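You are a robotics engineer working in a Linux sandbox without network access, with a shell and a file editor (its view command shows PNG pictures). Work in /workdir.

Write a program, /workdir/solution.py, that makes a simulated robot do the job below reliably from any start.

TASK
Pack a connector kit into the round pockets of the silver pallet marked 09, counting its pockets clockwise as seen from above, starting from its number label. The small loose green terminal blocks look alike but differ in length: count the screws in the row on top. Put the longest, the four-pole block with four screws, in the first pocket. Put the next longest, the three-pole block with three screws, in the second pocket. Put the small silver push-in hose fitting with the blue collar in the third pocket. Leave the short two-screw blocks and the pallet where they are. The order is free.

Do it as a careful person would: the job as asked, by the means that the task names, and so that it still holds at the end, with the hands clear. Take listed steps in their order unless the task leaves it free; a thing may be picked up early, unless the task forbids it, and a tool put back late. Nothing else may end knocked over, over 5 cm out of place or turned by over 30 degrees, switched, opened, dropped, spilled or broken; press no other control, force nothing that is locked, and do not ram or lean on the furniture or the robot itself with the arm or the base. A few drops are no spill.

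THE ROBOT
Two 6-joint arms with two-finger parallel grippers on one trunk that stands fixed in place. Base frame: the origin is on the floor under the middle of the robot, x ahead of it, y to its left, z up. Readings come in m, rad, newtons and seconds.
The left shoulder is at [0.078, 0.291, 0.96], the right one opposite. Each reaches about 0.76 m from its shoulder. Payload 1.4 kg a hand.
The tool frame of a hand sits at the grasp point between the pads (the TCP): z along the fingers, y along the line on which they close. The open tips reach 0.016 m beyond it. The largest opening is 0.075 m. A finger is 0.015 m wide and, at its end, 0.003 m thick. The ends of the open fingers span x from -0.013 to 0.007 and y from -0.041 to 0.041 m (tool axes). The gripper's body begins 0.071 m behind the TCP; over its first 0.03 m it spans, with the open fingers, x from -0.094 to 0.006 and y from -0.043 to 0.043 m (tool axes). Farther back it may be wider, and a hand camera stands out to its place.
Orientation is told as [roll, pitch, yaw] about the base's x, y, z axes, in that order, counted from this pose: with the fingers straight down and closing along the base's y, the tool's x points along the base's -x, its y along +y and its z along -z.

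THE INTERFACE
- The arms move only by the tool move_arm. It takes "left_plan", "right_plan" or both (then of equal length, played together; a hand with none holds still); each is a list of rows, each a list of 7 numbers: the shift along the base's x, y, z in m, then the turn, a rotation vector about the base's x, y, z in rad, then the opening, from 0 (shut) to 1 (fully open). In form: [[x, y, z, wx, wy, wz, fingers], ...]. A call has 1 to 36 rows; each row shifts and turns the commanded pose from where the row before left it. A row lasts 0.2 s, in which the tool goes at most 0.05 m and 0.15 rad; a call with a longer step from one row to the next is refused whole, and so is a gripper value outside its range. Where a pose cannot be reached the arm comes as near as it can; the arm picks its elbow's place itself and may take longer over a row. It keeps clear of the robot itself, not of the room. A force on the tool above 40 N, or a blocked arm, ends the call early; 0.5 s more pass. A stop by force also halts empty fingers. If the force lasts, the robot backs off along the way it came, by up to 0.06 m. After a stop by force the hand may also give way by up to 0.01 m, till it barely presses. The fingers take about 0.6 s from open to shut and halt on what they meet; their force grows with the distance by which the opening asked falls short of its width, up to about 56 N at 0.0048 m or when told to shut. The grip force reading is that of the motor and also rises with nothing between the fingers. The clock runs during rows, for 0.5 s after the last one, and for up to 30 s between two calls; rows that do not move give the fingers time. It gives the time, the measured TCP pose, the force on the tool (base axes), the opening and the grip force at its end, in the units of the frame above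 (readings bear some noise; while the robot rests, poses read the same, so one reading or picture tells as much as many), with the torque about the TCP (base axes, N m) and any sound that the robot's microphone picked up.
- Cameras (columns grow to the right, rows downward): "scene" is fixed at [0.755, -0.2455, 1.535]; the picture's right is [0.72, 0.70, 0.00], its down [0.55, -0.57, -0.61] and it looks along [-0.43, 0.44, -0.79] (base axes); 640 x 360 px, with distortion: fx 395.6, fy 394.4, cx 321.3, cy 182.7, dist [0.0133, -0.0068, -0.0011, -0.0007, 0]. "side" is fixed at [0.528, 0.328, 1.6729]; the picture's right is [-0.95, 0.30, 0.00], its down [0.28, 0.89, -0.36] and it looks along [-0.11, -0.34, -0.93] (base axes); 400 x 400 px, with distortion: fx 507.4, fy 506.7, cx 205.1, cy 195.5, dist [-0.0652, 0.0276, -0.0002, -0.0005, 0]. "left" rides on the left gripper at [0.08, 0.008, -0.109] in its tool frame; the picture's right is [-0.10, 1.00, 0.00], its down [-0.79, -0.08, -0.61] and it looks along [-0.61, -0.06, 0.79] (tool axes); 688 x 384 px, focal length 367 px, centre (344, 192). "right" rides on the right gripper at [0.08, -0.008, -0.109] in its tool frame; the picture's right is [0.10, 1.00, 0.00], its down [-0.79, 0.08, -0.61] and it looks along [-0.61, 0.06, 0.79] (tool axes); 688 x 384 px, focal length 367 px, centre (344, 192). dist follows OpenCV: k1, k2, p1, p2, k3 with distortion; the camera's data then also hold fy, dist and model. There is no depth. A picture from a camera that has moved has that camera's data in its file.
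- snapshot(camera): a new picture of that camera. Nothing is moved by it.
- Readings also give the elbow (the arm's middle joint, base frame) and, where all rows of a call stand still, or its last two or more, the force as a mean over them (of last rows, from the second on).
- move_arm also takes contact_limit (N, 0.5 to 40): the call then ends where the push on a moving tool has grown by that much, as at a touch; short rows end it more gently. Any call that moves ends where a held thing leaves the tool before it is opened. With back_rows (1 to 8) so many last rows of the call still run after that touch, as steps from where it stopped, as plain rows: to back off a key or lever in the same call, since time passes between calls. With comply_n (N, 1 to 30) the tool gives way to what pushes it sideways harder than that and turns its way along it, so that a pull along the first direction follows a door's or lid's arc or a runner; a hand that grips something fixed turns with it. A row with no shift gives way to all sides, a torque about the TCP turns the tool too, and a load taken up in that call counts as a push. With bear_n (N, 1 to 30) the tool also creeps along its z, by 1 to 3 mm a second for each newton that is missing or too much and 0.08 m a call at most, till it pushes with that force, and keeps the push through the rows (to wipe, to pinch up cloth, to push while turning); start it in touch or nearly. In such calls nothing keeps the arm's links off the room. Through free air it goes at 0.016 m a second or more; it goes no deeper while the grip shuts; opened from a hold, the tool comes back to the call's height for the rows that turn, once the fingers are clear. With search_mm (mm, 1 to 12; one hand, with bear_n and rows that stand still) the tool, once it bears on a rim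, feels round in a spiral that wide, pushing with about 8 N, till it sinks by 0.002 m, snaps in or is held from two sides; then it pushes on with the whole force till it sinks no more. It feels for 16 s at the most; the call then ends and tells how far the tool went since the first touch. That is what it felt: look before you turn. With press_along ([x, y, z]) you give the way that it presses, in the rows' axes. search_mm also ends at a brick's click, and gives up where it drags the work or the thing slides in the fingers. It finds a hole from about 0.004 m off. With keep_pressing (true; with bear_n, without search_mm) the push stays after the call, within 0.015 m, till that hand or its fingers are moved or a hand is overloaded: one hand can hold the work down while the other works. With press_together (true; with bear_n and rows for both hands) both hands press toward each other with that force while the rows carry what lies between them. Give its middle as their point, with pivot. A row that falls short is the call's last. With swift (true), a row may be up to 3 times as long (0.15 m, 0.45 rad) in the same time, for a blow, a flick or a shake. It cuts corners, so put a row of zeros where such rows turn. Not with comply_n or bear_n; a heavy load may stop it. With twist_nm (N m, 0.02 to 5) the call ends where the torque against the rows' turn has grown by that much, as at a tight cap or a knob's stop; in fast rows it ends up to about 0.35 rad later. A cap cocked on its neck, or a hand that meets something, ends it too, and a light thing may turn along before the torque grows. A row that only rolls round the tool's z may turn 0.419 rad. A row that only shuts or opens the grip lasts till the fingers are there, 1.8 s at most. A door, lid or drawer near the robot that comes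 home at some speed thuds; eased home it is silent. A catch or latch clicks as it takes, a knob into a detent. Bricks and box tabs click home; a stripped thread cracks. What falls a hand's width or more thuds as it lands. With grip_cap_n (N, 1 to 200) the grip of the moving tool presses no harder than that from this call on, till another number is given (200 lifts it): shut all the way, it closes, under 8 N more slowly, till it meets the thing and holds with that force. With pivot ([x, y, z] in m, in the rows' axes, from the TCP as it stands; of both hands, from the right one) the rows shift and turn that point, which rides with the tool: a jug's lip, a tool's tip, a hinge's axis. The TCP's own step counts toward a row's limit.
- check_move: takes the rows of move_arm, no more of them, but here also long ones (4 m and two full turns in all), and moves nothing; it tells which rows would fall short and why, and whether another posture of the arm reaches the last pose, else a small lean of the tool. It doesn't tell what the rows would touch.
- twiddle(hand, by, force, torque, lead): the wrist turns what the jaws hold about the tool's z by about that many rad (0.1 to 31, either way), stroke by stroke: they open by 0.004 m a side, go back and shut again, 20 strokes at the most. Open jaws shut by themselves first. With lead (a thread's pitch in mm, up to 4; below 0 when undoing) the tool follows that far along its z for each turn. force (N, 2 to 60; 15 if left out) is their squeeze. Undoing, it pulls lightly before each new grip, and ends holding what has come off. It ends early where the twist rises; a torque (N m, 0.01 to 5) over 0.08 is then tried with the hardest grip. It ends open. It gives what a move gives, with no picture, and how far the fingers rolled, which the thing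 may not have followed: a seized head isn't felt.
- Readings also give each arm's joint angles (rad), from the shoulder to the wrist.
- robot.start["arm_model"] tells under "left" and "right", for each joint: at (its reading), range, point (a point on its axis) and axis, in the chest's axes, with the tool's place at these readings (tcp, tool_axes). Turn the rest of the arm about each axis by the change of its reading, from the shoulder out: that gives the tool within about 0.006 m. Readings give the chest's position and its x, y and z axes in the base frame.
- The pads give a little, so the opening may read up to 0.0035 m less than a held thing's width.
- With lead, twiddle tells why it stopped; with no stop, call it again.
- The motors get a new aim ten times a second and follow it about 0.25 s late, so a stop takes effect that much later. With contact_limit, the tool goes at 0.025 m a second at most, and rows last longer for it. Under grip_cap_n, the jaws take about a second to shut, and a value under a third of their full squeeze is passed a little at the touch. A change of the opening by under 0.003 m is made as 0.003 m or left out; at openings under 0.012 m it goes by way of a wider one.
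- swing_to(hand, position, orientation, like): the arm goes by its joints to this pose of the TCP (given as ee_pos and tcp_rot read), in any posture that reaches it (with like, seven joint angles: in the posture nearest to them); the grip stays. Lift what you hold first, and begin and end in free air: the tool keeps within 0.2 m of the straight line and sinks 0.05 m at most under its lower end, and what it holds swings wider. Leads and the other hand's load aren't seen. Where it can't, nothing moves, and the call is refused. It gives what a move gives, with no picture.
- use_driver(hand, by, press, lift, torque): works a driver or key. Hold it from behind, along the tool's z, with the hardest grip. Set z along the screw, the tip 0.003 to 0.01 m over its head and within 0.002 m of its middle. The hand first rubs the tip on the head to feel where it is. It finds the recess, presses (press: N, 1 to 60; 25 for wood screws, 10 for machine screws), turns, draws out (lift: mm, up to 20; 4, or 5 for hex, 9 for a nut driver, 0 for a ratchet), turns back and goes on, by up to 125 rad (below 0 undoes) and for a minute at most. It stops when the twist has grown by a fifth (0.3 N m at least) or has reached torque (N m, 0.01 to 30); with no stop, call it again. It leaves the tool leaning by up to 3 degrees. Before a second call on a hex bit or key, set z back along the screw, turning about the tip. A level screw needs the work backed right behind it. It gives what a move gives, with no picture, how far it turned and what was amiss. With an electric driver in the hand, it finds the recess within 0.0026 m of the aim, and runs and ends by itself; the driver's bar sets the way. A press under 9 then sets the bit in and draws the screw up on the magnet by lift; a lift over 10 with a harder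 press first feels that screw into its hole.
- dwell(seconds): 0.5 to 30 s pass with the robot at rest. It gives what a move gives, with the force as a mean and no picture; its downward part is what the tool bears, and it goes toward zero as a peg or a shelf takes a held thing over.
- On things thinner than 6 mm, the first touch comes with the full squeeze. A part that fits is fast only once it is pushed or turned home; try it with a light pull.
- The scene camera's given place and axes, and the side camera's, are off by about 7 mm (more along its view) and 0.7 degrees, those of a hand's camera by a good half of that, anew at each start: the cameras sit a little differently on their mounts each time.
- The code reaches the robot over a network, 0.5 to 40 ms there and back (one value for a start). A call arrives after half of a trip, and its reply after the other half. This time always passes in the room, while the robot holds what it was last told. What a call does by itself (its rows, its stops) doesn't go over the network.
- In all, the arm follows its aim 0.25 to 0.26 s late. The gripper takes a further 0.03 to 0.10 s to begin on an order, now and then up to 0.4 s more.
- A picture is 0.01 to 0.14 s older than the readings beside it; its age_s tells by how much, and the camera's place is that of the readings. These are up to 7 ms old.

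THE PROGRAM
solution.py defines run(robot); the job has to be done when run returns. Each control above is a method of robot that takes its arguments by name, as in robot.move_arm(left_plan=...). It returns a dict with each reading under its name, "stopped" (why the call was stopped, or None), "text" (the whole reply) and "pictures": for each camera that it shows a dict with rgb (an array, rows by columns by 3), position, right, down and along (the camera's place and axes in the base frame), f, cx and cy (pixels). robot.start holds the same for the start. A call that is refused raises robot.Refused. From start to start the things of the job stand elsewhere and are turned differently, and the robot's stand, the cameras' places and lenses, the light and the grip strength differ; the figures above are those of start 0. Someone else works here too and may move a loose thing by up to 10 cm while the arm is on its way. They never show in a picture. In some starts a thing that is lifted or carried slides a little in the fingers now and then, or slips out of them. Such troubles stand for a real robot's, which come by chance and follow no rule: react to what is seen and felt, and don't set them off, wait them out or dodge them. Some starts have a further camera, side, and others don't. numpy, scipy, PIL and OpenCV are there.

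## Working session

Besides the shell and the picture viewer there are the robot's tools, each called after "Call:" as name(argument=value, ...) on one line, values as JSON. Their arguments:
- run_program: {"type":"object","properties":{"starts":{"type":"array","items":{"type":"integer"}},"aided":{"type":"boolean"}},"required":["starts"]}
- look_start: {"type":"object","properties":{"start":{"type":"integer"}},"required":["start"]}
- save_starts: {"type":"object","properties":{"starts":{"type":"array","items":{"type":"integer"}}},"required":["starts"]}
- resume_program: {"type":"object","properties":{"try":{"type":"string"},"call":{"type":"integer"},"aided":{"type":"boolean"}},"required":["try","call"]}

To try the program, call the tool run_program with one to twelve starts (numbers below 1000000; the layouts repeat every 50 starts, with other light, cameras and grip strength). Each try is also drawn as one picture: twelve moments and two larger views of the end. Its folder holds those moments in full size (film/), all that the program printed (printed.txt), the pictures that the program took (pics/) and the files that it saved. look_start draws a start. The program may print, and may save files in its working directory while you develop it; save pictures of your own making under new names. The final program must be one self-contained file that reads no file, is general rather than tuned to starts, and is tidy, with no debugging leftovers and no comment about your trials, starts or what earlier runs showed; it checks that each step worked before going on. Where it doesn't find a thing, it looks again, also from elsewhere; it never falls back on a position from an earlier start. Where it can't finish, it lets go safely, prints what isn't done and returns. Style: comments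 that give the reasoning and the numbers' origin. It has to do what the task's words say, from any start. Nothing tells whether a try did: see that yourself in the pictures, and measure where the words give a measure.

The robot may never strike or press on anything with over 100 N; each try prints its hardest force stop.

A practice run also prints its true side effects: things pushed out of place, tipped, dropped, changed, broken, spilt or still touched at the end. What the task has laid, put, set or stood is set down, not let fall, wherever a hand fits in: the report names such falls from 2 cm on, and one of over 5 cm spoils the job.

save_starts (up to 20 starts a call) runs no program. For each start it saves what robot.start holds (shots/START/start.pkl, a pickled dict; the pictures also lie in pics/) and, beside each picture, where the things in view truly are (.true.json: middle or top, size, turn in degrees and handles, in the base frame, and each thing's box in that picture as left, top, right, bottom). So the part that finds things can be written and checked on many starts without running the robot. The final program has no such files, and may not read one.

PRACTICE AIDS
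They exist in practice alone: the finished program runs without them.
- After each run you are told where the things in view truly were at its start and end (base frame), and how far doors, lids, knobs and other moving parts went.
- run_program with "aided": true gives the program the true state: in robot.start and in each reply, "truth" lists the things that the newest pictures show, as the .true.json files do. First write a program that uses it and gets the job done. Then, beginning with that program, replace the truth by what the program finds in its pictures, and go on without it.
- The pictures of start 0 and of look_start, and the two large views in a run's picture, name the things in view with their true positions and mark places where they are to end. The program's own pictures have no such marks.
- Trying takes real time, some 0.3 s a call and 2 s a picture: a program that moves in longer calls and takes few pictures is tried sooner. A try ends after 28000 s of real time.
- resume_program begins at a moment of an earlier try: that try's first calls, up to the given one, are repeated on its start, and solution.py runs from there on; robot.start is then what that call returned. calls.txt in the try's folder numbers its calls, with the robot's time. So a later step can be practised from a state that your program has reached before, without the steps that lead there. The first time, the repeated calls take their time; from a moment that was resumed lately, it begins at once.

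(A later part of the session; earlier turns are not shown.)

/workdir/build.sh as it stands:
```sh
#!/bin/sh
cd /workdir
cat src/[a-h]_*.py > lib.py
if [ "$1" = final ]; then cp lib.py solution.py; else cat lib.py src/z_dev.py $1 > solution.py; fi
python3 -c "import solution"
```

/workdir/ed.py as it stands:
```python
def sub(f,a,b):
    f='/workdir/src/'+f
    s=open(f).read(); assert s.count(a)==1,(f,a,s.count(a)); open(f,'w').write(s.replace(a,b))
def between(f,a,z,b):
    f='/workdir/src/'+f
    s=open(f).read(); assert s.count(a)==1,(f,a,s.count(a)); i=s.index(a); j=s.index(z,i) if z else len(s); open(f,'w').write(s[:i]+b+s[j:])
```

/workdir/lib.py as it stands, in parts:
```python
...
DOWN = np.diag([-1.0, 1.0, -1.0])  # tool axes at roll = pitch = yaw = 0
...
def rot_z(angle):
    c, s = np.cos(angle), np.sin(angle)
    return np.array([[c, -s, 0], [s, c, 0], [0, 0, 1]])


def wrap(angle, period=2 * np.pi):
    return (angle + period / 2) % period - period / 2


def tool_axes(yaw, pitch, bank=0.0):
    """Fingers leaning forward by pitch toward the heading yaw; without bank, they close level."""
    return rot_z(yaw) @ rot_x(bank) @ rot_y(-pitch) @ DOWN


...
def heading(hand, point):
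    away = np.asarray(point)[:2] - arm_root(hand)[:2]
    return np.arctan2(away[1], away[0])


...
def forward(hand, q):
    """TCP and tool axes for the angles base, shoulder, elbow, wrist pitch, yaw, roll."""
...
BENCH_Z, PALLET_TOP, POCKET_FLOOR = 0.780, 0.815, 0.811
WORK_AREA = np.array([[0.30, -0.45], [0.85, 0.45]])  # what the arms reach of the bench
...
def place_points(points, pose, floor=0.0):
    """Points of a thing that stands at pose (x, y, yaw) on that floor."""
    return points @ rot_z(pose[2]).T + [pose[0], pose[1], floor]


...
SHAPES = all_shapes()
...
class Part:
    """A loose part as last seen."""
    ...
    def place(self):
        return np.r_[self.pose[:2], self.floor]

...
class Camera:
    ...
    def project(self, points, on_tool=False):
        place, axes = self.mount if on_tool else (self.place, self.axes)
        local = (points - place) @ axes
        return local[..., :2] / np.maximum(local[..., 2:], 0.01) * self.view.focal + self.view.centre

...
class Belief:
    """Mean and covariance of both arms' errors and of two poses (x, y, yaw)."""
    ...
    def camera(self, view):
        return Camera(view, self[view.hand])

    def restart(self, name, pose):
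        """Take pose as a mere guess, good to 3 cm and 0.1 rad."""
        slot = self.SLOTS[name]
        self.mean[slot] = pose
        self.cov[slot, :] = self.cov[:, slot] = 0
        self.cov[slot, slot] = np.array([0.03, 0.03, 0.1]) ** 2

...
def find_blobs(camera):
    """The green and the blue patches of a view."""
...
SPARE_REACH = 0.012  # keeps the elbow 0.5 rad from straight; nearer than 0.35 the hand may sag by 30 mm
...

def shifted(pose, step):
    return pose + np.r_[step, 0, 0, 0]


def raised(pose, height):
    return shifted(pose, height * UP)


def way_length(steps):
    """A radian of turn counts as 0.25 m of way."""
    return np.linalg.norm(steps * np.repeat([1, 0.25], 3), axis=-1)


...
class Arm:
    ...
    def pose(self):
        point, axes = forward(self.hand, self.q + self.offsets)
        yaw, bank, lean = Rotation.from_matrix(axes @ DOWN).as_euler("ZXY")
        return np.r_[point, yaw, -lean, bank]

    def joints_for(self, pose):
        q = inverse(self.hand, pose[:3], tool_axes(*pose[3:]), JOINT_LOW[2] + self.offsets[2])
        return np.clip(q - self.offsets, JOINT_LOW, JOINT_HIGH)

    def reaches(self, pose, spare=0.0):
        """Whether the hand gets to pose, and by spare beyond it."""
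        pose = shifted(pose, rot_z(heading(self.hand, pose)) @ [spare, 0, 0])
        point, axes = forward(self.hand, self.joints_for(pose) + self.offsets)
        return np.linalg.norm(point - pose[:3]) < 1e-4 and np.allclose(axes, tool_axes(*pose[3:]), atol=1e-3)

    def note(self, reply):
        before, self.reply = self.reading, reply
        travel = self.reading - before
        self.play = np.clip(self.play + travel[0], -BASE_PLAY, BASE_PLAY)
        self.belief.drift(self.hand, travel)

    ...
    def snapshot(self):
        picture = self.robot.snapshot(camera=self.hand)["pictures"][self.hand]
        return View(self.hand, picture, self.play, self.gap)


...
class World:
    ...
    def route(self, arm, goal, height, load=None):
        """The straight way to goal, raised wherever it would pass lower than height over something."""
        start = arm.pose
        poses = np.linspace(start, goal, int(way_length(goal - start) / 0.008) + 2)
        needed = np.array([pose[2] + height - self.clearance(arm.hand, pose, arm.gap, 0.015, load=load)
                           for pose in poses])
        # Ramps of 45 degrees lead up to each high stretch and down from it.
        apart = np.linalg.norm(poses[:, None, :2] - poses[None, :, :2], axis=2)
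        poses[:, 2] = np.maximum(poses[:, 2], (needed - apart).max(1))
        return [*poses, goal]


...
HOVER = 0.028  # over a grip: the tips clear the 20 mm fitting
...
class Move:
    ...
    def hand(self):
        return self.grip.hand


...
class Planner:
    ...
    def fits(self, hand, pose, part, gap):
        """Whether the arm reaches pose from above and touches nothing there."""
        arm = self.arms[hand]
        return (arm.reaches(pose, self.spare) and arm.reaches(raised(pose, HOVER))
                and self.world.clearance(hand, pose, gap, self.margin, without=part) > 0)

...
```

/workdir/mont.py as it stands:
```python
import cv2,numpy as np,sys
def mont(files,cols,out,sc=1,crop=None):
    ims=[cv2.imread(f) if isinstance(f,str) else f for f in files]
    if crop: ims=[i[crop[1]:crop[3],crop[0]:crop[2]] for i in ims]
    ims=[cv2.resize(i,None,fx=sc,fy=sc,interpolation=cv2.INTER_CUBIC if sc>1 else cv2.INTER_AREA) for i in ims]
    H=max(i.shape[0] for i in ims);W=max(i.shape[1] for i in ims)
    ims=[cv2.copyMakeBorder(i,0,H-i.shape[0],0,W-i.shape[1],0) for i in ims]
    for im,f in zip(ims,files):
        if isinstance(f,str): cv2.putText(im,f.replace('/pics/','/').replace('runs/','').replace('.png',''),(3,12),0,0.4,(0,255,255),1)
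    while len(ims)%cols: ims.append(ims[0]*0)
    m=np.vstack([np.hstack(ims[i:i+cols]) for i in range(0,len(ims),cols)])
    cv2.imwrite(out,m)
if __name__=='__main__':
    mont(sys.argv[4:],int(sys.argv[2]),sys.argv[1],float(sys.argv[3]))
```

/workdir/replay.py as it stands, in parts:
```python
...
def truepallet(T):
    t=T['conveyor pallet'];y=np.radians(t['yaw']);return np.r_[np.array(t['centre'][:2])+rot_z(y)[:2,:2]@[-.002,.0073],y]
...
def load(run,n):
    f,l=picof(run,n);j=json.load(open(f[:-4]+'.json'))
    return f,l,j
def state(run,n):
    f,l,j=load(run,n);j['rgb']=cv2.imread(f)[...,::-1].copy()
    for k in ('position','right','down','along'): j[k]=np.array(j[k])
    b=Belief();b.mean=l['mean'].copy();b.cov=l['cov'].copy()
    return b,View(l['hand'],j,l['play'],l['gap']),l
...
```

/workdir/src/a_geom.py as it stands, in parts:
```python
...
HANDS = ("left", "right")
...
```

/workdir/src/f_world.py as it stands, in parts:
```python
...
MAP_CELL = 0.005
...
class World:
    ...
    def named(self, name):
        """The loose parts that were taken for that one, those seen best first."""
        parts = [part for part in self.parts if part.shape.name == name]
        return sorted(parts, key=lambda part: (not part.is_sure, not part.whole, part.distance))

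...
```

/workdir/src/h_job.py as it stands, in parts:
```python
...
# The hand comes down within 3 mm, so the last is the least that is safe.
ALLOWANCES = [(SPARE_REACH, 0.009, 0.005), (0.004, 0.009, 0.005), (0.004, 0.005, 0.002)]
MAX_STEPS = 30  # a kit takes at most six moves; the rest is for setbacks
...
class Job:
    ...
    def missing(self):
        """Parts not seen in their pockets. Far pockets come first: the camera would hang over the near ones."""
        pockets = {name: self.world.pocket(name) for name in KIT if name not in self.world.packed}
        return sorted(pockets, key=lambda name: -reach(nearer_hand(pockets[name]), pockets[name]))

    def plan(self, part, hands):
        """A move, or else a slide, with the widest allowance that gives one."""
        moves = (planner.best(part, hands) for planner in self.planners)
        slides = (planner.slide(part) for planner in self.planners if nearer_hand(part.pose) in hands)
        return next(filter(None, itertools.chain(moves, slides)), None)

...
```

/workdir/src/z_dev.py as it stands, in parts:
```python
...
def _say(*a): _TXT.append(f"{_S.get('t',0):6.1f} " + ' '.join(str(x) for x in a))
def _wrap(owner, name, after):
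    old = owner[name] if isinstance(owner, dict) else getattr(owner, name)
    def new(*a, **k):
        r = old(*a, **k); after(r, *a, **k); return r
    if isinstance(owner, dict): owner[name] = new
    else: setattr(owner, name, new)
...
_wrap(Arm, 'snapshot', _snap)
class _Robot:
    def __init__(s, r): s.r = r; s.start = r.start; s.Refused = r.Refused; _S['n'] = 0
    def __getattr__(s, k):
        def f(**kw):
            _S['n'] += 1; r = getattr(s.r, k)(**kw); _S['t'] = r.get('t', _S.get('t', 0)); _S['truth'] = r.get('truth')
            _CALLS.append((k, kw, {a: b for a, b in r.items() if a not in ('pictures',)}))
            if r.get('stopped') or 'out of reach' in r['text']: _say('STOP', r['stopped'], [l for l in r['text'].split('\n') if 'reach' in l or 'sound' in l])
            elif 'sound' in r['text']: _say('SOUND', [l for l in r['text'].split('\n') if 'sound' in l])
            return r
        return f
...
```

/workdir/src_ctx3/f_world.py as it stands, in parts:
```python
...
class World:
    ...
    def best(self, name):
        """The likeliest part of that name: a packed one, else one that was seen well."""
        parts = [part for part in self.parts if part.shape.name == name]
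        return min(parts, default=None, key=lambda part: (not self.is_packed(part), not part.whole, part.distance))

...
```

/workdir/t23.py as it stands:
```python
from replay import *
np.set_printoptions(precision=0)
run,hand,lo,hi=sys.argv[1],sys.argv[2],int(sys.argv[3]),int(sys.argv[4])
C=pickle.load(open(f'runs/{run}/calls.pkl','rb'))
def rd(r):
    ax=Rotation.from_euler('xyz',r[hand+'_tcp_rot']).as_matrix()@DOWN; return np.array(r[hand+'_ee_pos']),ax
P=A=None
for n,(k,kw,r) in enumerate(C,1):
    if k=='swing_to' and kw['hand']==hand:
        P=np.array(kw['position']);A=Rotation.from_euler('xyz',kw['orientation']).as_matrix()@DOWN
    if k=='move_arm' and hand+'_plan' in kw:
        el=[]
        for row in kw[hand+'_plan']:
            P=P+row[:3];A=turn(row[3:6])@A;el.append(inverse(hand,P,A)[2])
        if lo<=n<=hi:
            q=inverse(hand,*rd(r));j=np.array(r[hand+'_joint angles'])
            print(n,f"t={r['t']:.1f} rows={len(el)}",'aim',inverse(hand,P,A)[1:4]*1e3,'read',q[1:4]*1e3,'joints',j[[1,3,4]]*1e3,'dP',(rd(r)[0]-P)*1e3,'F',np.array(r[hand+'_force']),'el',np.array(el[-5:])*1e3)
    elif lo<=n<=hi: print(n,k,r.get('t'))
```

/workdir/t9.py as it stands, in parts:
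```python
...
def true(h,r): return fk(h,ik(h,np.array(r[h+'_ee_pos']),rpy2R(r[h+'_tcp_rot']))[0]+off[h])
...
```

View /workdir/v/m.png

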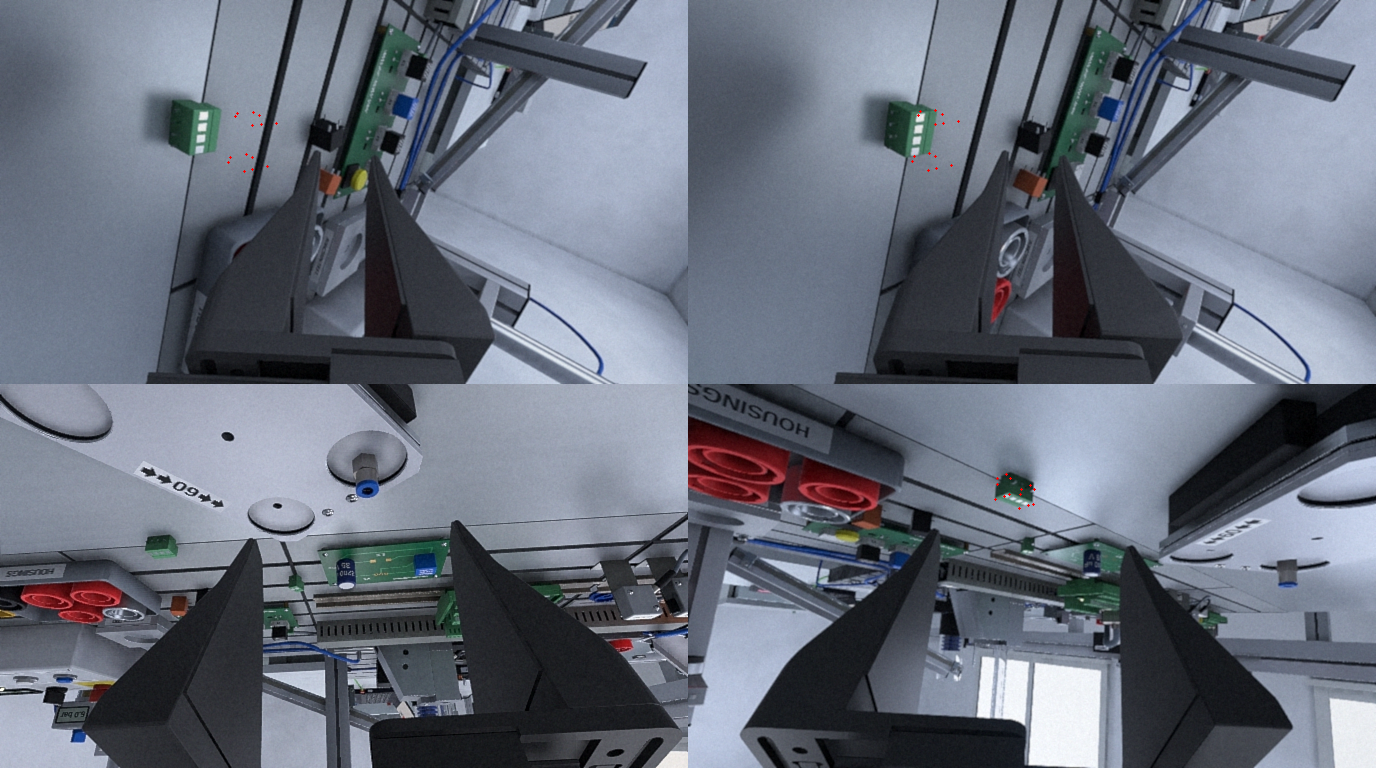

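```bash
cd /workdir && cat > t27.py <<'E'
from replay import *
np.set_printoptions(precision=0)
run='015_start2'
C=pickle.load(open(f'runs/{run}/calls.pkl','rb'));L=pickle.load(open(f'runs/{run}/log.pkl','rb'))
sh=next(s for s in SHAPES if s.name=='four-pole block')
b0,_,_=state(run,41);print(b0['right']*1e3, b0['left']*1e3)
for l in L:
    n=l['n']
    if l['hand']!='right' or not 38<n<115: continue
    b,v,_=state(run,n);c=b0.camera(v)
    e=c.project(place_points(sh.painted,np.array([.726,-.058,np.pi]),BENCH_Z)).mean(0)
    bl=[x for x in find_blobs(c) if x.colour=='green' and x.alone]
    if not bl: continue
    o=min(bl,key=lambda x:np.linalg.norm(x.centre-e)).centre
    r=C[n-2][2]
    print(n,'res',o-e,'q',v.q*1e3,'F',np.array(r['right_force']),'T',np.array(r['right_torque'])*100,C[n-2][0],len(C[n-2][1].get('right_plan',[])))
E
python3 t27.py; python3 t23.py 015_start2 right 75 80; python3 - <<'E'
import pickle
d=pickle.load(open('/workdir/shots/2/start.pkl','rb'));print(d['arm_model']['right'])
E
```

```text
[  -9.   10.   11.   64.   -2. -120.    2.   -1.    0.   -1.   -2.   -3.] [  2.   6.   5.  55. -12. -62.  -3.  -4.   3.   1.  -2.   1.]
39 res [ 0. -0.] q [ 481. 1071.  756.  553. -311.  484.] F [-8. -5. -0.] T [ 8. -3.  2.] move_arm 31
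41 res [-1. -2.] q [ 270. 1086.  761.  528.  285. -213.] F [-13.  -2.  -2.] T [-3. -6. -8.] move_arm 11
44 res [-57. -15.] q [ 283. 1275.  734.  114.   61. 1646.] F [14.  4. -2.] T [2. 8. 5.] move_arm 31
48 res [-0.  1.] q [610. 828. 824. 914. -10. 132.] F [5. 4. 3.] T [ 2. -2. -1.] move_arm 3
50 res [-2. -1.] q [ 493.  993.  877.  501. -311.  492.] F [-3. -1. -0.] T [3. 1. 6.] move_arm 12
52 res [-1. -3.] q [ 267. 1064.  783.  519.  291. -218.] F [-10.  -3.  -1.] T [ 1. -3. -8.] move_arm 11
55 res [-74. -17.] q [ 281. 1244.  783.   79.   60. 1645.] F [12.  3. -1.] T [1. 1. 6.] move_arm 31
59 res [0. 2.] q [609. 842. 822. 912.  -9. 129.] F [6. 4. 1.] T [-2.  1. -1.] move_arm 3
61 res [-2. -1.] q [ 489.  980.  896.  488. -314.  488.] F [-6. -3. -0.] T [-1.  6.  9.] move_arm 12
63 res [-1. -2.] q [ 266. 1059.  793.  512.  292. -218.] F [-7. -2.  0.] T [ 1. -4. -1.] move_arm 11
66 res [-29.  -8.] q [ 280. 1250.  787.   75.   65. 1645.] F [12.  3. -1.] T [-3.  6.  2.] move_arm 31
70 res [-0.  2.] q [609. 846. 817. 920.  -5. 129.] F [ 3.  1. -1.] T [-1.  6.  0.] move_arm 3
72 res [-2. -1.] q [ 493.  986.  888.  494. -313.  494.] F [-8. -4. -0.] T [2. 4. 3.] move_arm 12
74 res [-0. -3.] q [ 265. 1074.  768.  530.  295. -222.] F [-16.  -3.  -2.] T [ 3. -7. -7.] move_arm 11
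81 res [-1.  2.] q [611. 835. 842. 906. -10. 132.] F [7. 2. 2.] T [-2.  5.  2.] move_arm 3
83 res [-3. -1.] q [ 490.  979.  900.  485. -314.  487.] F [-7. -4.  1.] T [-2.  4.  4.] move_arm 12
85 res [-1. -3.] q [ 267. 1056.  805.  501.  290. -213.] F [-5. -1.  0.] T [-1. -6. -5.] move_arm 11
88 res [-36. -11.] q [ 280. 1255.  780.   76.   61. 1638.] F [ 9.  2. -1.] T [-4.  2.  4.] move_arm 31
92 res [-0.  2.] q [610. 836. 841. 908.  -8. 125.] F [-0. -0. -1.] T [ 5. -3. -2.] move_arm 3
94 res [-2. -1.] q [ 493.  981.  898.  485. -318.  492.] F [-1. -0.  2.] T [-3.  9.  5.] move_arm 12
96 res [-0. -3.] q [ 269. 1056.  803.  505.  285. -214.] F [-6. -0.  0.] T [ 1. -2. -6.] move_arm 11
99 res [-51. -13.] q [ 281. 1245.  795.   74.   60. 1642.] F [12.  2. -2.] T [-1.  2.  4.] move_arm 31
103 res [-1.  2.] q [611. 825. 866. 891. -11. 128.] F [7. 3. 1.] T [1. 3. 2.] move_arm 3
105 res [-2. -1.] q [ 493.  972.  917.  476. -315.  488.] F [-6. -4. -0.] T [1. 0. 7.] move_arm 12
107 res [-0. -3.] q [ 267. 1051.  812.  504.  288. -219.] F [-9. -1.  0.] T [ 1. -5. -4.] move_arm 11
110 res [-15.  -6.] q [ 279. 1242.  797.   72.   62. 1642.] F [12.  2. -1.] T [-1. -1.  4.] move_arm 31
112 res [-2. -3.] q [ 285. 1247.  840.   22.   58. 1644.] F [-2. -1. -0.] T [0. 5. 5.] move_arm 7
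75 t=346.3 rows=3 aim [1083.  773.  526.] read [1084.  755.  540.] joints [1084.  754.  541.] dP [1. 1. 4.] F [-8. -2. -0.] el [773. 773. 773.]
76 t=350.1 rows=31 aim [1228.  813.   61.] read [1268.  492.  779.] joints [1269.  489.  782.] dP [-81. -41. -30.] F [-4. -0. -1.] el [756. 788. 807. 813. 813.]
77 swing_to 350.9
78 t=353.4 rows=10 aim [1212.  499.  834.] read [1209.  518.  822.] joints [1211.  515.  824.] dP [-1.  0. -4.] F [8. 2. 2.] el [499. 499. 499. 499. 499.]
79 t=357.3 rows=17 aim [822. 849. 901.] read [838. 816. 911.] joints [836. 819. 908.] dP [3. 2. 2.] F [7. 4. 2.] el [794. 823. 842. 849. 849.]
80 t=358.8 rows=3 aim [822. 849. 901.] read [837. 842. 905.] joints [838. 841. 906.] dP [ 1. -1. -6.] F [7. 2. 2.] el [849. 849. 849.]
{'at': [0.48433, 0.17523, 0.0, 1.52629, 1.42977, 1.56312, 0.49602], 'range': [[-2.58309, 3.01942], [-1.53589, 2.05949], [0.0, 0.0], [0.03491, 3.05433], [-1.53589, 1.53589], [0.03491, 3.10669], [-2.05949, 2.05949]], 'point': [[0.06, -0.3, -0.0409], [0.0777, -0.2907, 0.0], [0.0777, -0.2907, 0.0], [0.1184, -0.2692, 0.26], [0.3403, -0.1525, 0.2875], [0.376, -0.1337, 0.2139], [0.3412, -0.1517, 0.1782]], 'axis': [[0.0, 0.0, 1.0], [-0.4657, 0.885, 0.0], [0.0, 0.0, 0.0], [-0.4657, 0.885, 0.0], [-0.4657, 0.885, 0.0], [-0.8849, -0.4656, -0.0103], [0.0055, 0.0116, -0.9999]], 'slides': [False, False, False, False, False, False, False], 'tcp': [0.2979, -0.1497, 0.047], 'tool_axes': [[-0.9999, 0.0116, -0.0054], [0.0116, 0.9999, 0.0117], [0.0055, 0.0116, -0.9999]]}
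```

```bash
cd /workdir && grep -h "PLAN.*\['" runs/014_*/log.txt | grep -v None | awk '{print $3,$4}' | sort | uniq -c; grep -h "PLAN.*\['" runs/014_*/log.txt | grep -o "pitch [0-9]*" | sort | uniq -c | tr '\n' ' '; cat > /tmp/p5.py <<'E'
from ed import *
between('e_arm.py','''    def reaches(self, pose''','''    def note(''','''    def drawn_in(self, pose, spare):
        """Pose itself if the hand gets there and by spare beyond it, else one that lies so much nearer."""
        outward = rot_z(heading(self.hand, pose)) @ [spare, 0, 0]
        q = self.joints_for(shifted(pose, outward))
        return shifted(pose_of(*forward(self.hand, q + self.offsets)), -outward)

    def reaches(self, pose, spare):
        return way_length(wrap(self.drawn_in(pose, spare) - pose)) < 1e-4

''')
sub('e_arm.py','''        point, axes = forward(self.hand, self.q + self.offsets)
        yaw, bank, lean = Rotation.from_matrix(axes @ DOWN).as_euler("ZXY")
        return np.r_[point, yaw, -lean, bank]
''','''        return pose_of(*forward(self.hand, self.q + self.offsets))
''')
sub('e_arm.py','''def shifted(pose, step):''','''def pose_of(point, axes):
    yaw, bank = np.arctan2(-axes[0, 1], axes[1, 1]), np.arcsin(axes[2, 1])
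    return np.r_[point, yaw, np.arctan2(axes[2, 0], -axes[2, 2]) * -1, bank]


def shifted(pose, step):''')
sub('e_arm.py',"np.arctan2(axes[2, 0], -axes[2, 2]) * -1","np.arctan2(-axes[2, 0], -axes[2, 2])")
sub('f_world.py','''        needed = np.array''','''        poses = np.array([arm.drawn_in(pose, SPARE_REACH) for pose in poses[1:-1]] + [goal])
        needed = np.array''')
sub('f_world.py','''        """The straight way to goal, raised wherever it would pass lower than height over something."""''','''        """The straight way to goal, drawn in where it's far, raised where it's under height over something."""''')
sub('g_plan.py','arm.reaches(raised(pose, HOVER))','arm.reaches(raised(pose, HOVER), self.spare)')
E
python3 /tmp/p5.py && ./build.sh && python3 - <<'E'
from lib import *
for p in ([.3,.4,.2],[-1.2,0,1.1],[1.9,0.1,-1.2],[.1,.9,0]):
    print(pose_of(np.zeros(3),tool_axes(*p)))
E
```

```text
      1 0.004 0.009
     46 0.012 0.009
      4 pitch 20       2 pitch 22       3 pitch 24       2 pitch 26       1 pitch 28       1 pitch 30       4 pitch 32       2 pitch 34       4 pitch 36       2 pitch 38       4 pitch 40       1 pitch 42       1 pitch 44       2 pitch 46       1 pitch 48       7 pitch 50       4 pitch 52       2 pitch 56 [0.  0.  0.  0.3 0.4 0.2]
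[ 0.   0.   0.  -1.2 -0.   1.1]
[ 0.   0.   0.   1.9  0.1 -1.2]
[0.  0.  0.  0.1 0.9 0. ]
```

```bash
cd /workdir && python3 - <<'E'
from ed import *
sub('f_world.py','''np.array([arm.drawn_in(pose, SPARE_REACH) for pose in poses[1:-1]] + [goal])''','''np.array([start, *(arm.drawn_in(pose, SPARE_REACH) for pose in poses[1:-1]), goal])''')
sub('h_job.py','(0.004, 0.009, 0.005), (0.004, 0.005, 0.002)','(0.006, 0.009, 0.005), (0.006, 0.005, 0.002)')
E
./build.sh; cat > t28.py <<'E'
from replay import *
def setup(k):
    T={t['name']:t for c in ('scene','side','left','right') if os.path.exists(f'shots/{k}/pics/000_{c}.true.json') for t in json.load(open(f'shots/{k}/pics/000_{c}.true.json'))['things']}
    j=Job.__new__(Job);j.belief=Belief();j.world=World(j.belief);j.arms={}
    for h in HANDS:
        a=Arm.__new__(Arm);a.hand=h;a.belief=j.belief;j.arms[h]=a
    j.failed_grips=[];j.planners=[Planner(j.world,j.arms,j.failed_grips,*a) for a in ALLOWANCES]
    j.belief.restart('pallet',truepallet(T))
    for name,key in (('four-pole block','four-pole terminal block'),('three-pole block','three-pole terminal block'),('fitting','push-in fitting'),('two-pole block','two-pole terminal block')):
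        if key in T:
            sh=next(s for s in SHAPES if s.name==name);j.world.parts.append(Part(sh,np.r_[T[key]['centre'][0]+.002,T[key]['centre'][1],0.],BENCH_Z,.2,True))
    x4=T['four-pole terminal block']['centre'][0]
    xs=WORK_AREA[0,0]+MAP_CELL*np.arange(j.world.bare.shape[1]);j.world.bare[:, (xs>x4-.26)&(xs<x4+.055)]=True
    return j,T
def desc(m):
    if m is None: return 'NONE'
    if isinstance(m,Slide): return f'SLIDE{np.degrees(m.bank):.0f}'
    return f"{m.hand[0]}{np.degrees(m.grip.pitch):.0f}{'R' if m.place[2]==BENCH_Z else ''}"
if __name__=='__main__':
  for k in range(40):
    j,T=setup(k);o=[]
    for name in j.missing():
        p=j.world.named(name)[0];m=j.plan(p,HANDS)
        lv=next((i for i,pl in enumerate(j.planners) if pl.best(p,HANDS)),9)
        o.append(f"{name[:3]}:{desc(m)}{'!'*min(lv,3)}");j.world.parts.remove(p);j.world.packed[name]=p.shape
    print(k,*o,end=' | ')
E
time python3 t28.py
```

```text
0 fou:l46 thr:l24 fit:l24 | 1 fou:r50R thr:l44 fit:r20R | 2 fou:r46 fit:r38R thr:r30 | 3 fou:l54 thr:l34 fit:r46 | 4 fit:r34R thr:l26 fou:l48 | 5 fou:r48 thr:l26 fit:l38 | 6 fou:r40R thr:l34 fit:l20 | 7 fit:r20R thr:l44 fou:r36 | 8 fit:r20R thr:l26 fou:l48 | 9 fou:r30 thr:r20 fit:r40 | 10 thr:l34 fou:r52 fit:r20 | 11 thr:l34 fou:r40R fit:r28 | 12 fit:l40 fou:r52 thr:l44 | 13 thr:l44 fou:r50R fit:r20R | 14 fou:r30 thr:r20 fit:l34 | 15 fou:r56R thr:l36 fit:r48 | 16 fou:r52 thr:r36 fit:l24 | 17 fit:l56 thr:l48 fou:r50R | 18 fit:r42 thr:l34 fou:r44 | 19 fit:r44 thr:l44 fou:r56 | 20 fit:l34 fou:r42 thr:l34 | 21 fou:r26 fit:r20R thr:r20 | 22 fit:r48 thr:l34 fou:r40 | 23 thr:l24 fou:l46 fit:l20 | 24 thr:l44 fou:r34R fit:l24 | 25 fou:r50R thr:l44 fit:l52 | 26 fit:r42 thr:l34 fou:r40 | 27 thr:l34 fou:r40R fit:r22 | 28 thr:l44 fou:r34R fit:r38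 | 29 fit:r40R fou:r46 thr:l26 | 30 fou:l54 thr:l34 fit:l44 | 31 fou:l38 fit:l20 thr:l20 | 32 thr:l34 fou:r40R fit:r20R | 33 fit:r20R fou:r40 thr:l34 | 34 fou:l46 fit:l30 thr:l24 | 35 fit:l40!! thr:l46 fou:r50 | 36 fit:l34 thr:l34 fou:r52 | 37 fit:r20R fou:r48 thr:l26 | 38 fou:r40R thr:l34 fit:l24 | 39 thr:l26 fit:l34 fou:l48 | 
real	1m3.315s
user	1m3.192s
sys	0m0.049s
```

```bash
cd /workdir && python3 - <<'E'
from ed import *
sub('z_dev.py',"class _Robot:",'''def _heldlook(j, tag):
    if not j.held or not _S.get('truth'): return
    part, grip = j.held; a = j.arms[grip.hand]; v = a.snapshot(); c = j.belief.camera(v); p = a.pose
    xy = place_points(np.array([grip.ahead, 0, 0]), p[[0, 1, 3]])[:2]
    e = c.project(place_points(part.shape.painted, np.r_[xy, p[3] - grip.twist], p[2] - grip.height)).mean(0)
    x, y = e.round().astype(int); m = v.colour[part.shape.colour][max(y-45,0):y+45, x-45:x+45] > .5
    o = np.argwhere(m).mean(0)[::-1] + [x-45, max(y-45,0)] if m.any() else np.zeros(2)
    _say(' HELD', tag, part.shape.name[:3], o - e, m.sum(), 'believed', np.r_[xy, p[2] - grip.height + part.shape.size[2]/2]*1e3, f'gap {a.gap*1e3:.1f}')
if HELDLOG := False:
    _wrap(Job, 'check_hold', lambda r, j: _heldlook(j, 'chk'))
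    _rl = Job.release
    Job.release = lambda j: (_heldlook(j, 'rel'), _rl(j))
class _Robot:''')
E
sed -i 's/HELDLOG := False/HELDLOG := True/' src/z_dev.py; ./build.sh
```

```text
(no output)
```

Call:
resume_program(try="014_start2", call=82, aided=true)

```text
start 2: the program ran to its end; ended at 457 s after 127 calls; force stops 0; side effects: none; picture: runs/016_start2/film.png
truly, at the start (base frame, m): four-pole terminal block middle [0.686, -0.11, 0.787], turned -90.0 degrees; front right pocket of pallet nine top [0.579, -0.01, 0.811], turned -50.0 degrees; three-pole terminal block middle [0.596, -0.09, 0.787], turned -90.0 degrees; front left pocket of pallet nine top [0.534, 0.044, 0.811], turned -50.0 degrees; push-in fitting middle [0.683, -0.227, 0.79], turned -75.0 degrees; rear left pocket of pallet nine top [0.625, 0.12, 0.811], turned -50.0 degrees; conveyor pallet middle [0.598, 0.049, 0.797], turned -50.0 degrees; two-pole terminal block middle [0.676, -0.18, 0.787], turned -90.0 degrees
truly, at the end (base frame, m): four-pole terminal block middle [0.579, -0.009, 0.818], turned -63.0 degrees; front right pocket of pallet nine top [0.579, -0.01, 0.811], turned -50.0 degrees; three-pole terminal block middle [0.53, 0.041, 0.818], turned -53.0 degrees; front left pocket of pallet nine top [0.534, 0.044, 0.811], turned -50.0 degrees; push-in fitting middle [0.629, 0.119, 0.821], turned -44.0 degrees; rear left pocket of pallet nine top [0.625, 0.12, 0.811], turned -50.0 degrees; conveyor pallet middle [0.598, 0.049, 0.797], turned -50.0 degrees
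Setback: the fitting is not where it seemed to be.
Setback: the fitting is not where it seemed to be.
The kit is packed.
VERDICT four 0.6/818 thre 5.4/818 push 3.8/821
t=457.4 calls=126 pics=45 cpu=72
```

Call:
run_program(starts=[19,20,23,24,26,27,28,29,30,35], aided=true)

```text
start 19: the program ran to its end; ended at 316 s after 162 calls; force stops 0; side effects: none; picture: runs/017_start19/film.png
truly, at the start (base frame, m): four-pole terminal block middle [0.686, -0.06, 0.787], turned -90.0 degrees; front right pocket of pallet nine top [0.546, 0.195, 0.811], turned 170.0 degrees; three-pole terminal block middle [0.596, -0.04, 0.787], turned -90.0 degrees; front left pocket of pallet nine top [0.615, 0.182, 0.811], turned 170.0 degrees; push-in fitting middle [0.573, -0.187, 0.79], turned -93.0 degrees; rear left pocket of pallet nine top [0.594, 0.065, 0.811], turned 170.0 degrees; conveyor pallet middle [0.569, 0.137, 0.797], turned 170.0 degrees
truly, at the end (base frame, m): four-pole terminal block middle [0.741, -0.012, 0.787], turned -87.0 degrees; front right pocket of pallet nine top [0.546, 0.195, 0.811], turned 170.0 degrees; three-pole terminal block middle [0.611, 0.184, 0.818], turned -103.0 degrees; front left pocket of pallet nine top [0.615, 0.182, 0.811], turned 170.0 degrees; push-in fitting middle [0.595, 0.07, 0.821], turned -55.0 degrees; rear left pocket of pallet nine top [0.594, 0.065, 0.811], turned 170.0 degrees; conveyor pallet middle [0.569, 0.137, 0.797], turned 170.0 degrees
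Setback: the four-pole block is not where it seemed to be.
Not done, as what is left was not found. Not packed: four-pole block.
VERDICT four 283.7/787 thre 4.0/818 push 5.1/821
t=316.2 calls=161 pics=64 cpu=18

start 20: the program ran to its end; ended at 215 s after 127 calls; force stops 0; side effects: none; picture: runs/017_start20/film.png
truly, at the start (base frame, m): four-pole terminal block middle [0.636, -0.06, 0.787], turned -90.0 degrees; front right pocket of pallet nine top [0.536, 0.128, 0.811], turned -89.0 degrees; three-pole terminal block middle [0.546, -0.04, 0.787], turned -90.0 degrees; front left pocket of pallet nine top [0.535, 0.198, 0.811], turned -89.0 degrees; push-in fitting middle [0.479, -0.023, 0.79], turned 11.0 degrees; rear left pocket of pallet nine top [0.654, 0.2, 0.811], turned -89.0 degrees; conveyor pallet middle [0.588, 0.162, 0.797], turned -89.0 degrees
truly, at the end (base frame, m): four-pole terminal block middle [0.533, 0.127, 0.818], turned -47.0 degrees; front right pocket of pallet nine top [0.536, 0.128, 0.811], turned -89.0 degrees; three-pole terminal block middle [0.537, 0.198, 0.819], turned -102.0 degrees; front left pocket of pallet nine top [0.535, 0.198, 0.811], turned -89.0 degrees; push-in fitting middle [0.655, 0.202, 0.821], turned 22.0 degrees; rear left pocket of pallet nine top [0.654, 0.2, 0.811], turned -89.0 degrees; conveyor pallet middle [0.588, 0.162, 0.797], turned -89.0 degrees
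The kit is packed.
VERDICT four 3.9/818 thre 1.5/819 push 2.3/821
t=214.8 calls=126 pics=46 cpu=10

start 23: the program ran to its end; ended at 245 s after 148 calls; force stops 0; side effects: none; picture: runs/017_start23/film.png
truly, at the start (base frame, m): four-pole terminal block middle [0.586, -0.06, 0.787], turned -90.0 degrees; front right pocket of pallet nine top [0.536, 0.304, 0.811], turned 125.0 degrees; three-pole terminal block middle [0.496, -0.04, 0.787], turned -90.0 degrees; front left pocket of pallet nine top [0.577, 0.247, 0.811], turned 125.0 degrees; push-in fitting middle [0.386, -0.043, 0.79], turned -142.0 degrees; rear left pocket of pallet nine top [0.48, 0.178, 0.811], turned 125.0 degrees; conveyor pallet middle [0.513, 0.247, 0.797], turned 125.0 degrees
truly, at the end (base frame, m): four-pole terminal block middle [0.535, 0.303, 0.818], turned -90.0 degrees; front right pocket of pallet nine top [0.536, 0.304, 0.811], turned 125.0 degrees; three-pole terminal block middle [0.577, 0.248, 0.818], turned -96.0 degrees; front left pocket of pallet nine top [0.577, 0.247, 0.811], turned 125.0 degrees; push-in fitting middle [0.479, 0.178, 0.821], turned -106.0 degrees; rear left pocket of pallet nine top [0.48, 0.178, 0.811], turned 125.0 degrees; conveyor pallet middle [0.513, 0.247, 0.797], turned 125.0 degrees; coil spring middle [0.694, -0.43, 0.792], turned -70.0 degrees; coil spring middle [0.694, -0.381, 0.792], turned -90.0 degrees
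The kit is packed.
VERDICT four 1.8/818 thre 1.4/818 push 1.0/821
t=245.1 calls=147 pics=50 cpu=9

start 24: the program ran to its end; ended at 243 s after 150 calls; force stops 0; side effects: none; picture: runs/017_start24/film.png
truly, at the start (base frame, m): four-pole terminal block middle [0.636, -0.11, 0.787], turned -90.0 degrees; front right pocket of pallet nine top [0.644, 0.18, 0.811], turned 92.0 degrees; three-pole terminal block middle [0.546, -0.09, 0.787], turned -90.0 degrees; front left pocket of pallet nine top [0.647, 0.11, 0.811], turned 92.0 degrees; push-in fitting middle [0.44, -0.11, 0.79], turned 169.0 degrees; rear left pocket of pallet nine top [0.528, 0.106, 0.811], turned 92.0 degrees; conveyor pallet middle [0.593, 0.145, 0.797], turned 92.0 degrees
truly, at the end (base frame, m): four-pole terminal block middle [0.643, 0.181, 0.818], turned -102.0 degrees; front right pocket of pallet nine top [0.644, 0.18, 0.811], turned 92.0 degrees; three-pole terminal block middle [0.64, 0.112, 0.818], turned -108.0 degrees; front left pocket of pallet nine top [0.647, 0.11, 0.811], turned 92.0 degrees; push-in fitting middle [0.529, 0.108, 0.821], turned -172.0 degrees; rear left pocket of pallet nine top [0.528, 0.106, 0.811], turned 92.0 degrees; conveyor pallet middle [0.593, 0.145, 0.797], turned 92.0 degrees
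The kit is packed.
VERDICT four 1.6/818 thre 6.5/818 push 2.4/821
t=243.2 calls=149 pics=54 cpu=10

start 26: the program ran to its end; ended at 218 s after 128 calls; force stops 0; side effects: none; picture: runs/017_start26/film.png
truly, at the start (base frame, m): four-pole terminal block middle [0.636, -0.06, 0.787], turned -90.0 degrees; front right pocket of pallet nine top [0.466, 0.147, 0.811], turned -155.0 degrees; three-pole terminal block middle [0.546, -0.04, 0.787], turned -90.0 degrees; front left pocket of pallet nine top [0.53, 0.177, 0.811], turned -155.0 degrees; push-in fitting middle [0.601, -0.223, 0.79], turned 151.0 degrees; rear left pocket of pallet nine top [0.58, 0.068, 0.811], turned -155.0 degrees; conveyor pallet middle [0.518, 0.114, 0.797], turned -155.0 degrees; two-pole terminal block middle [0.626, -0.13, 0.787], turned -90.0 degrees
truly, at the end (base frame, m): four-pole terminal block middle [0.469, 0.144, 0.818], turned -48.0 degrees; front right pocket of pallet nine top [0.466, 0.147, 0.811], turned -155.0 degrees; three-pole terminal block middle [0.527, 0.178, 0.818], turned -105.0 degrees; front left pocket of pallet nine top [0.53, 0.177, 0.811], turned -155.0 degrees; push-in fitting middle [0.577, 0.067, 0.821], turned -177.0 degrees; rear left pocket of pallet nine top [0.58, 0.068, 0.811], turned -155.0 degrees; conveyor pallet middle [0.518, 0.114, 0.797], turned -155.0 degrees
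The kit is packed.
VERDICT four 4.1/818 thre 2.8/818 push 3.4/821
t=217.8 calls=127 pics=46 cpu=9

start 27: the program ran to its end; ended at 261 s after 154 calls; force stops 0; side effects: none; picture: runs/017_start27/film.png
truly, at the start (base frame, m): four-pole terminal block middle [0.636, -0.06, 0.787], turned -90.0 degrees; front right pocket of pallet nine top [0.556, 0.174, 0.811], turned 103.0 degrees; three-pole terminal block middle [0.546, -0.04, 0.787], turned -90.0 degrees; front left pocket of pallet nine top [0.572, 0.106, 0.811], turned 103.0 degrees; push-in fitting middle [0.606, -0.233, 0.79], turned 111.0 degrees; rear left pocket of pallet nine top [0.456, 0.08, 0.811], turned 103.0 degrees; conveyor pallet middle [0.513, 0.131, 0.797], turned 103.0 degrees
truly, at the end (base frame, m): four-pole terminal block middle [0.554, 0.176, 0.819], turned -104.0 degrees; front right pocket of pallet nine top [0.556, 0.174, 0.811], turned 103.0 degrees; three-pole terminal block middle [0.57, 0.106, 0.818], turned -110.0 degrees; front left pocket of pallet nine top [0.572, 0.106, 0.811], turned 103.0 degrees; push-in fitting middle [0.457, 0.082, 0.821], turned 134.0 degrees; rear left pocket of pallet nine top [0.456, 0.08, 0.811], turned 103.0 degrees; conveyor pallet middle [0.513, 0.131, 0.797], turned 103.0 degrees
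The kit is packed.
VERDICT four 2.6/819 thre 2.0/818 push 1.9/821
t=260.5 calls=153 pics=55 cpu=10

start 28: the program ran to its end; ended at 272 s after 155 calls; force stops 0; side effects: none; picture: runs/017_start28/film.png
truly, at the start (base frame, m): four-pole terminal block middle [0.636, -0.11, 0.787], turned -90.0 degrees; front right pocket of pallet nine top [0.608, 0.213, 0.811], turned 91.0 degrees; three-pole terminal block middle [0.546, -0.09, 0.787], turned -90.0 degrees; front left pocket of pallet nine top [0.609, 0.143, 0.811], turned 91.0 degrees; push-in fitting middle [0.539, -0.189, 0.79], turned -106.0 degrees; rear left pocket of pallet nine top [0.49, 0.141, 0.811], turned 91.0 degrees; conveyor pallet middle [0.556, 0.179, 0.797], turned 91.0 degrees; two-pole terminal block middle [0.626, -0.18, 0.787], turned -90.0 degrees
truly, at the end (base frame, m): four-pole terminal block middle [0.606, 0.213, 0.818], turned -99.0 degrees; front right pocket of pallet nine top [0.608, 0.213, 0.811], turned 91.0 degrees; three-pole terminal block middle [0.611, 0.144, 0.818], turned -107.0 degrees; front left pocket of pallet nine top [0.609, 0.143, 0.811], turned 91.0 degrees; push-in fitting middle [0.494, 0.146, 0.821], turned -73.0 degrees; rear left pocket of pallet nine top [0.49, 0.141, 0.811], turned 91.0 degrees; conveyor pallet middle [0.556, 0.179, 0.797], turned 91.0 degrees
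The kit is packed.
VERDICT four 1.4/818 thre 2.6/818 push 6.3/821
t=272.0 calls=154 pics=54 cpu=10

start 29: the program ran to its end; ended at 269 s after 166 calls; force stops 0; side effects: none; picture: runs/017_start29/film.png
truly, at the start (base frame, m): four-pole terminal block middle [0.636, -0.01, 0.787], turned -90.0 degrees; front right pocket of pallet nine top [0.469, 0.114, 0.811], turned -107.0 degrees; three-pole terminal block middle [0.546, 0.01, 0.787], turned -90.0 degrees; front left pocket of pallet nine top [0.489, 0.181, 0.811], turned -107.0 degrees; push-in fitting middle [0.658, -0.094, 0.79], turned -167.0 degrees; rear left pocket of pallet nine top [0.603, 0.148, 0.811], turned -107.0 degrees; conveyor pallet middle [0.529, 0.131, 0.797], turned -107.0 degrees; two-pole terminal block middle [0.626, -0.08, 0.787], turned -90.0 degrees
truly, at the end (base frame, m): four-pole terminal block middle [0.472, 0.119, 0.819], turned -45.0 degrees; front right pocket of pallet nine top [0.469, 0.114, 0.811], turned -107.0 degrees; three-pole terminal block middle [0.489, 0.18, 0.819], turned -108.0 degrees; front left pocket of pallet nine top [0.489, 0.181, 0.811], turned -107.0 degrees; push-in fitting middle [0.601, 0.148, 0.821], turned -166.0 degrees; rear left pocket of pallet nine top [0.603, 0.148, 0.811], turned -107.0 degrees; conveyor pallet middle [0.529, 0.131, 0.797], turned -107.0 degrees
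Setback: the three-pole block is not where it was.
The kit is packed.
VERDICT four 4.7/819 thre 1.8/819 push 2.7/821
t=269.0 calls=165 pics=59 cpu=11

start 30: the program ran to its end; ended at 194 s after 124 calls; force stops 0; side effects: none; picture: runs/017_start30/film.png
truly, at the start (base frame, m): four-pole terminal block middle [0.636, -0.06, 0.787], turned -90.0 degrees; front right pocket of pallet nine top [0.667, 0.07, 0.811], turned 6.0 degrees; three-pole terminal block middle [0.546, -0.04, 0.787], turned -90.0 degrees; front left pocket of pallet nine top [0.597, 0.063, 0.811], turned 6.0 degrees; push-in fitting middle [0.586, -0.088, 0.79], turned -141.0 degrees; rear left pocket of pallet nine top [0.585, 0.182, 0.811], turned 6.0 degrees; conveyor pallet middle [0.629, 0.119, 0.797], turned 6.0 degrees; two-pole terminal block middle [0.626, -0.13, 0.787], turned -90.0 degrees
truly, at the end (base frame, m): four-pole terminal block middle [0.667, 0.071, 0.818], turned -111.0 degrees; front right pocket of pallet nine top [0.667, 0.07, 0.811], turned 6.0 degrees; three-pole terminal block middle [0.598, 0.066, 0.818], turned -113.0 degrees; front left pocket of pallet nine top [0.597, 0.063, 0.811], turned 6.0 degrees; push-in fitting middle [0.587, 0.182, 0.821], turned -102.0 degrees; rear left pocket of pallet nine top [0.585, 0.182, 0.811], turned 6.0 degrees; conveyor pallet middle [0.629, 0.119, 0.797], turned 6.0 degrees
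The kit is packed.
VERDICT four 0.2/818 thre 2.5/818 push 1.7/821
t=194.3 calls=123 pics=45 cpu=11

start 35: the program ran to its end; ended at 839 s after 369 calls; force stops 0; side effects: none; picture: runs/017_start35/film.png
truly, at the start (base frame, m): four-pole terminal block middle [0.686, -0.06, 0.787], turned -90.0 degrees; front right pocket of pallet nine top [0.494, 0.15, 0.811], turned -175.0 degrees; three-pole terminal block middle [0.596, -0.04, 0.787], turned -90.0 degrees; front left pocket of pallet nine top [0.563, 0.156, 0.811], turned -175.0 degrees; push-in fitting middle [0.627, 0.007, 0.79], turned -85.0 degrees; rear left pocket of pallet nine top [0.574, 0.038, 0.811], turned -175.0 degrees; conveyor pallet middle [0.531, 0.101, 0.797], turned -175.0 degrees
truly, at the end (base frame, m): four-pole terminal block middle [0.49, 0.147, 0.818], turned -41.0 degrees; front right pocket of pallet nine top [0.494, 0.15, 0.811], turned -175.0 degrees; three-pole terminal block middle [0.558, 0.158, 0.818], turned -106.0 degrees; front left pocket of pallet nine top [0.563, 0.156, 0.811], turned -175.0 degrees; push-in fitting middle [0.627, 0.007, 0.79], turned -85.0 degrees; rear left pocket of pallet nine top [0.574, 0.038, 0.811], turned -175.0 degrees; conveyor pallet middle [0.531, 0.101, 0.797], turned -175.0 degrees
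Not done, as there were too many setbacks. Not packed: fitting.
VERDICT four 4.7/818 thre 5.5/818 push 61.9/790
t=839.3 calls=368 pics=170 cpu=238
```

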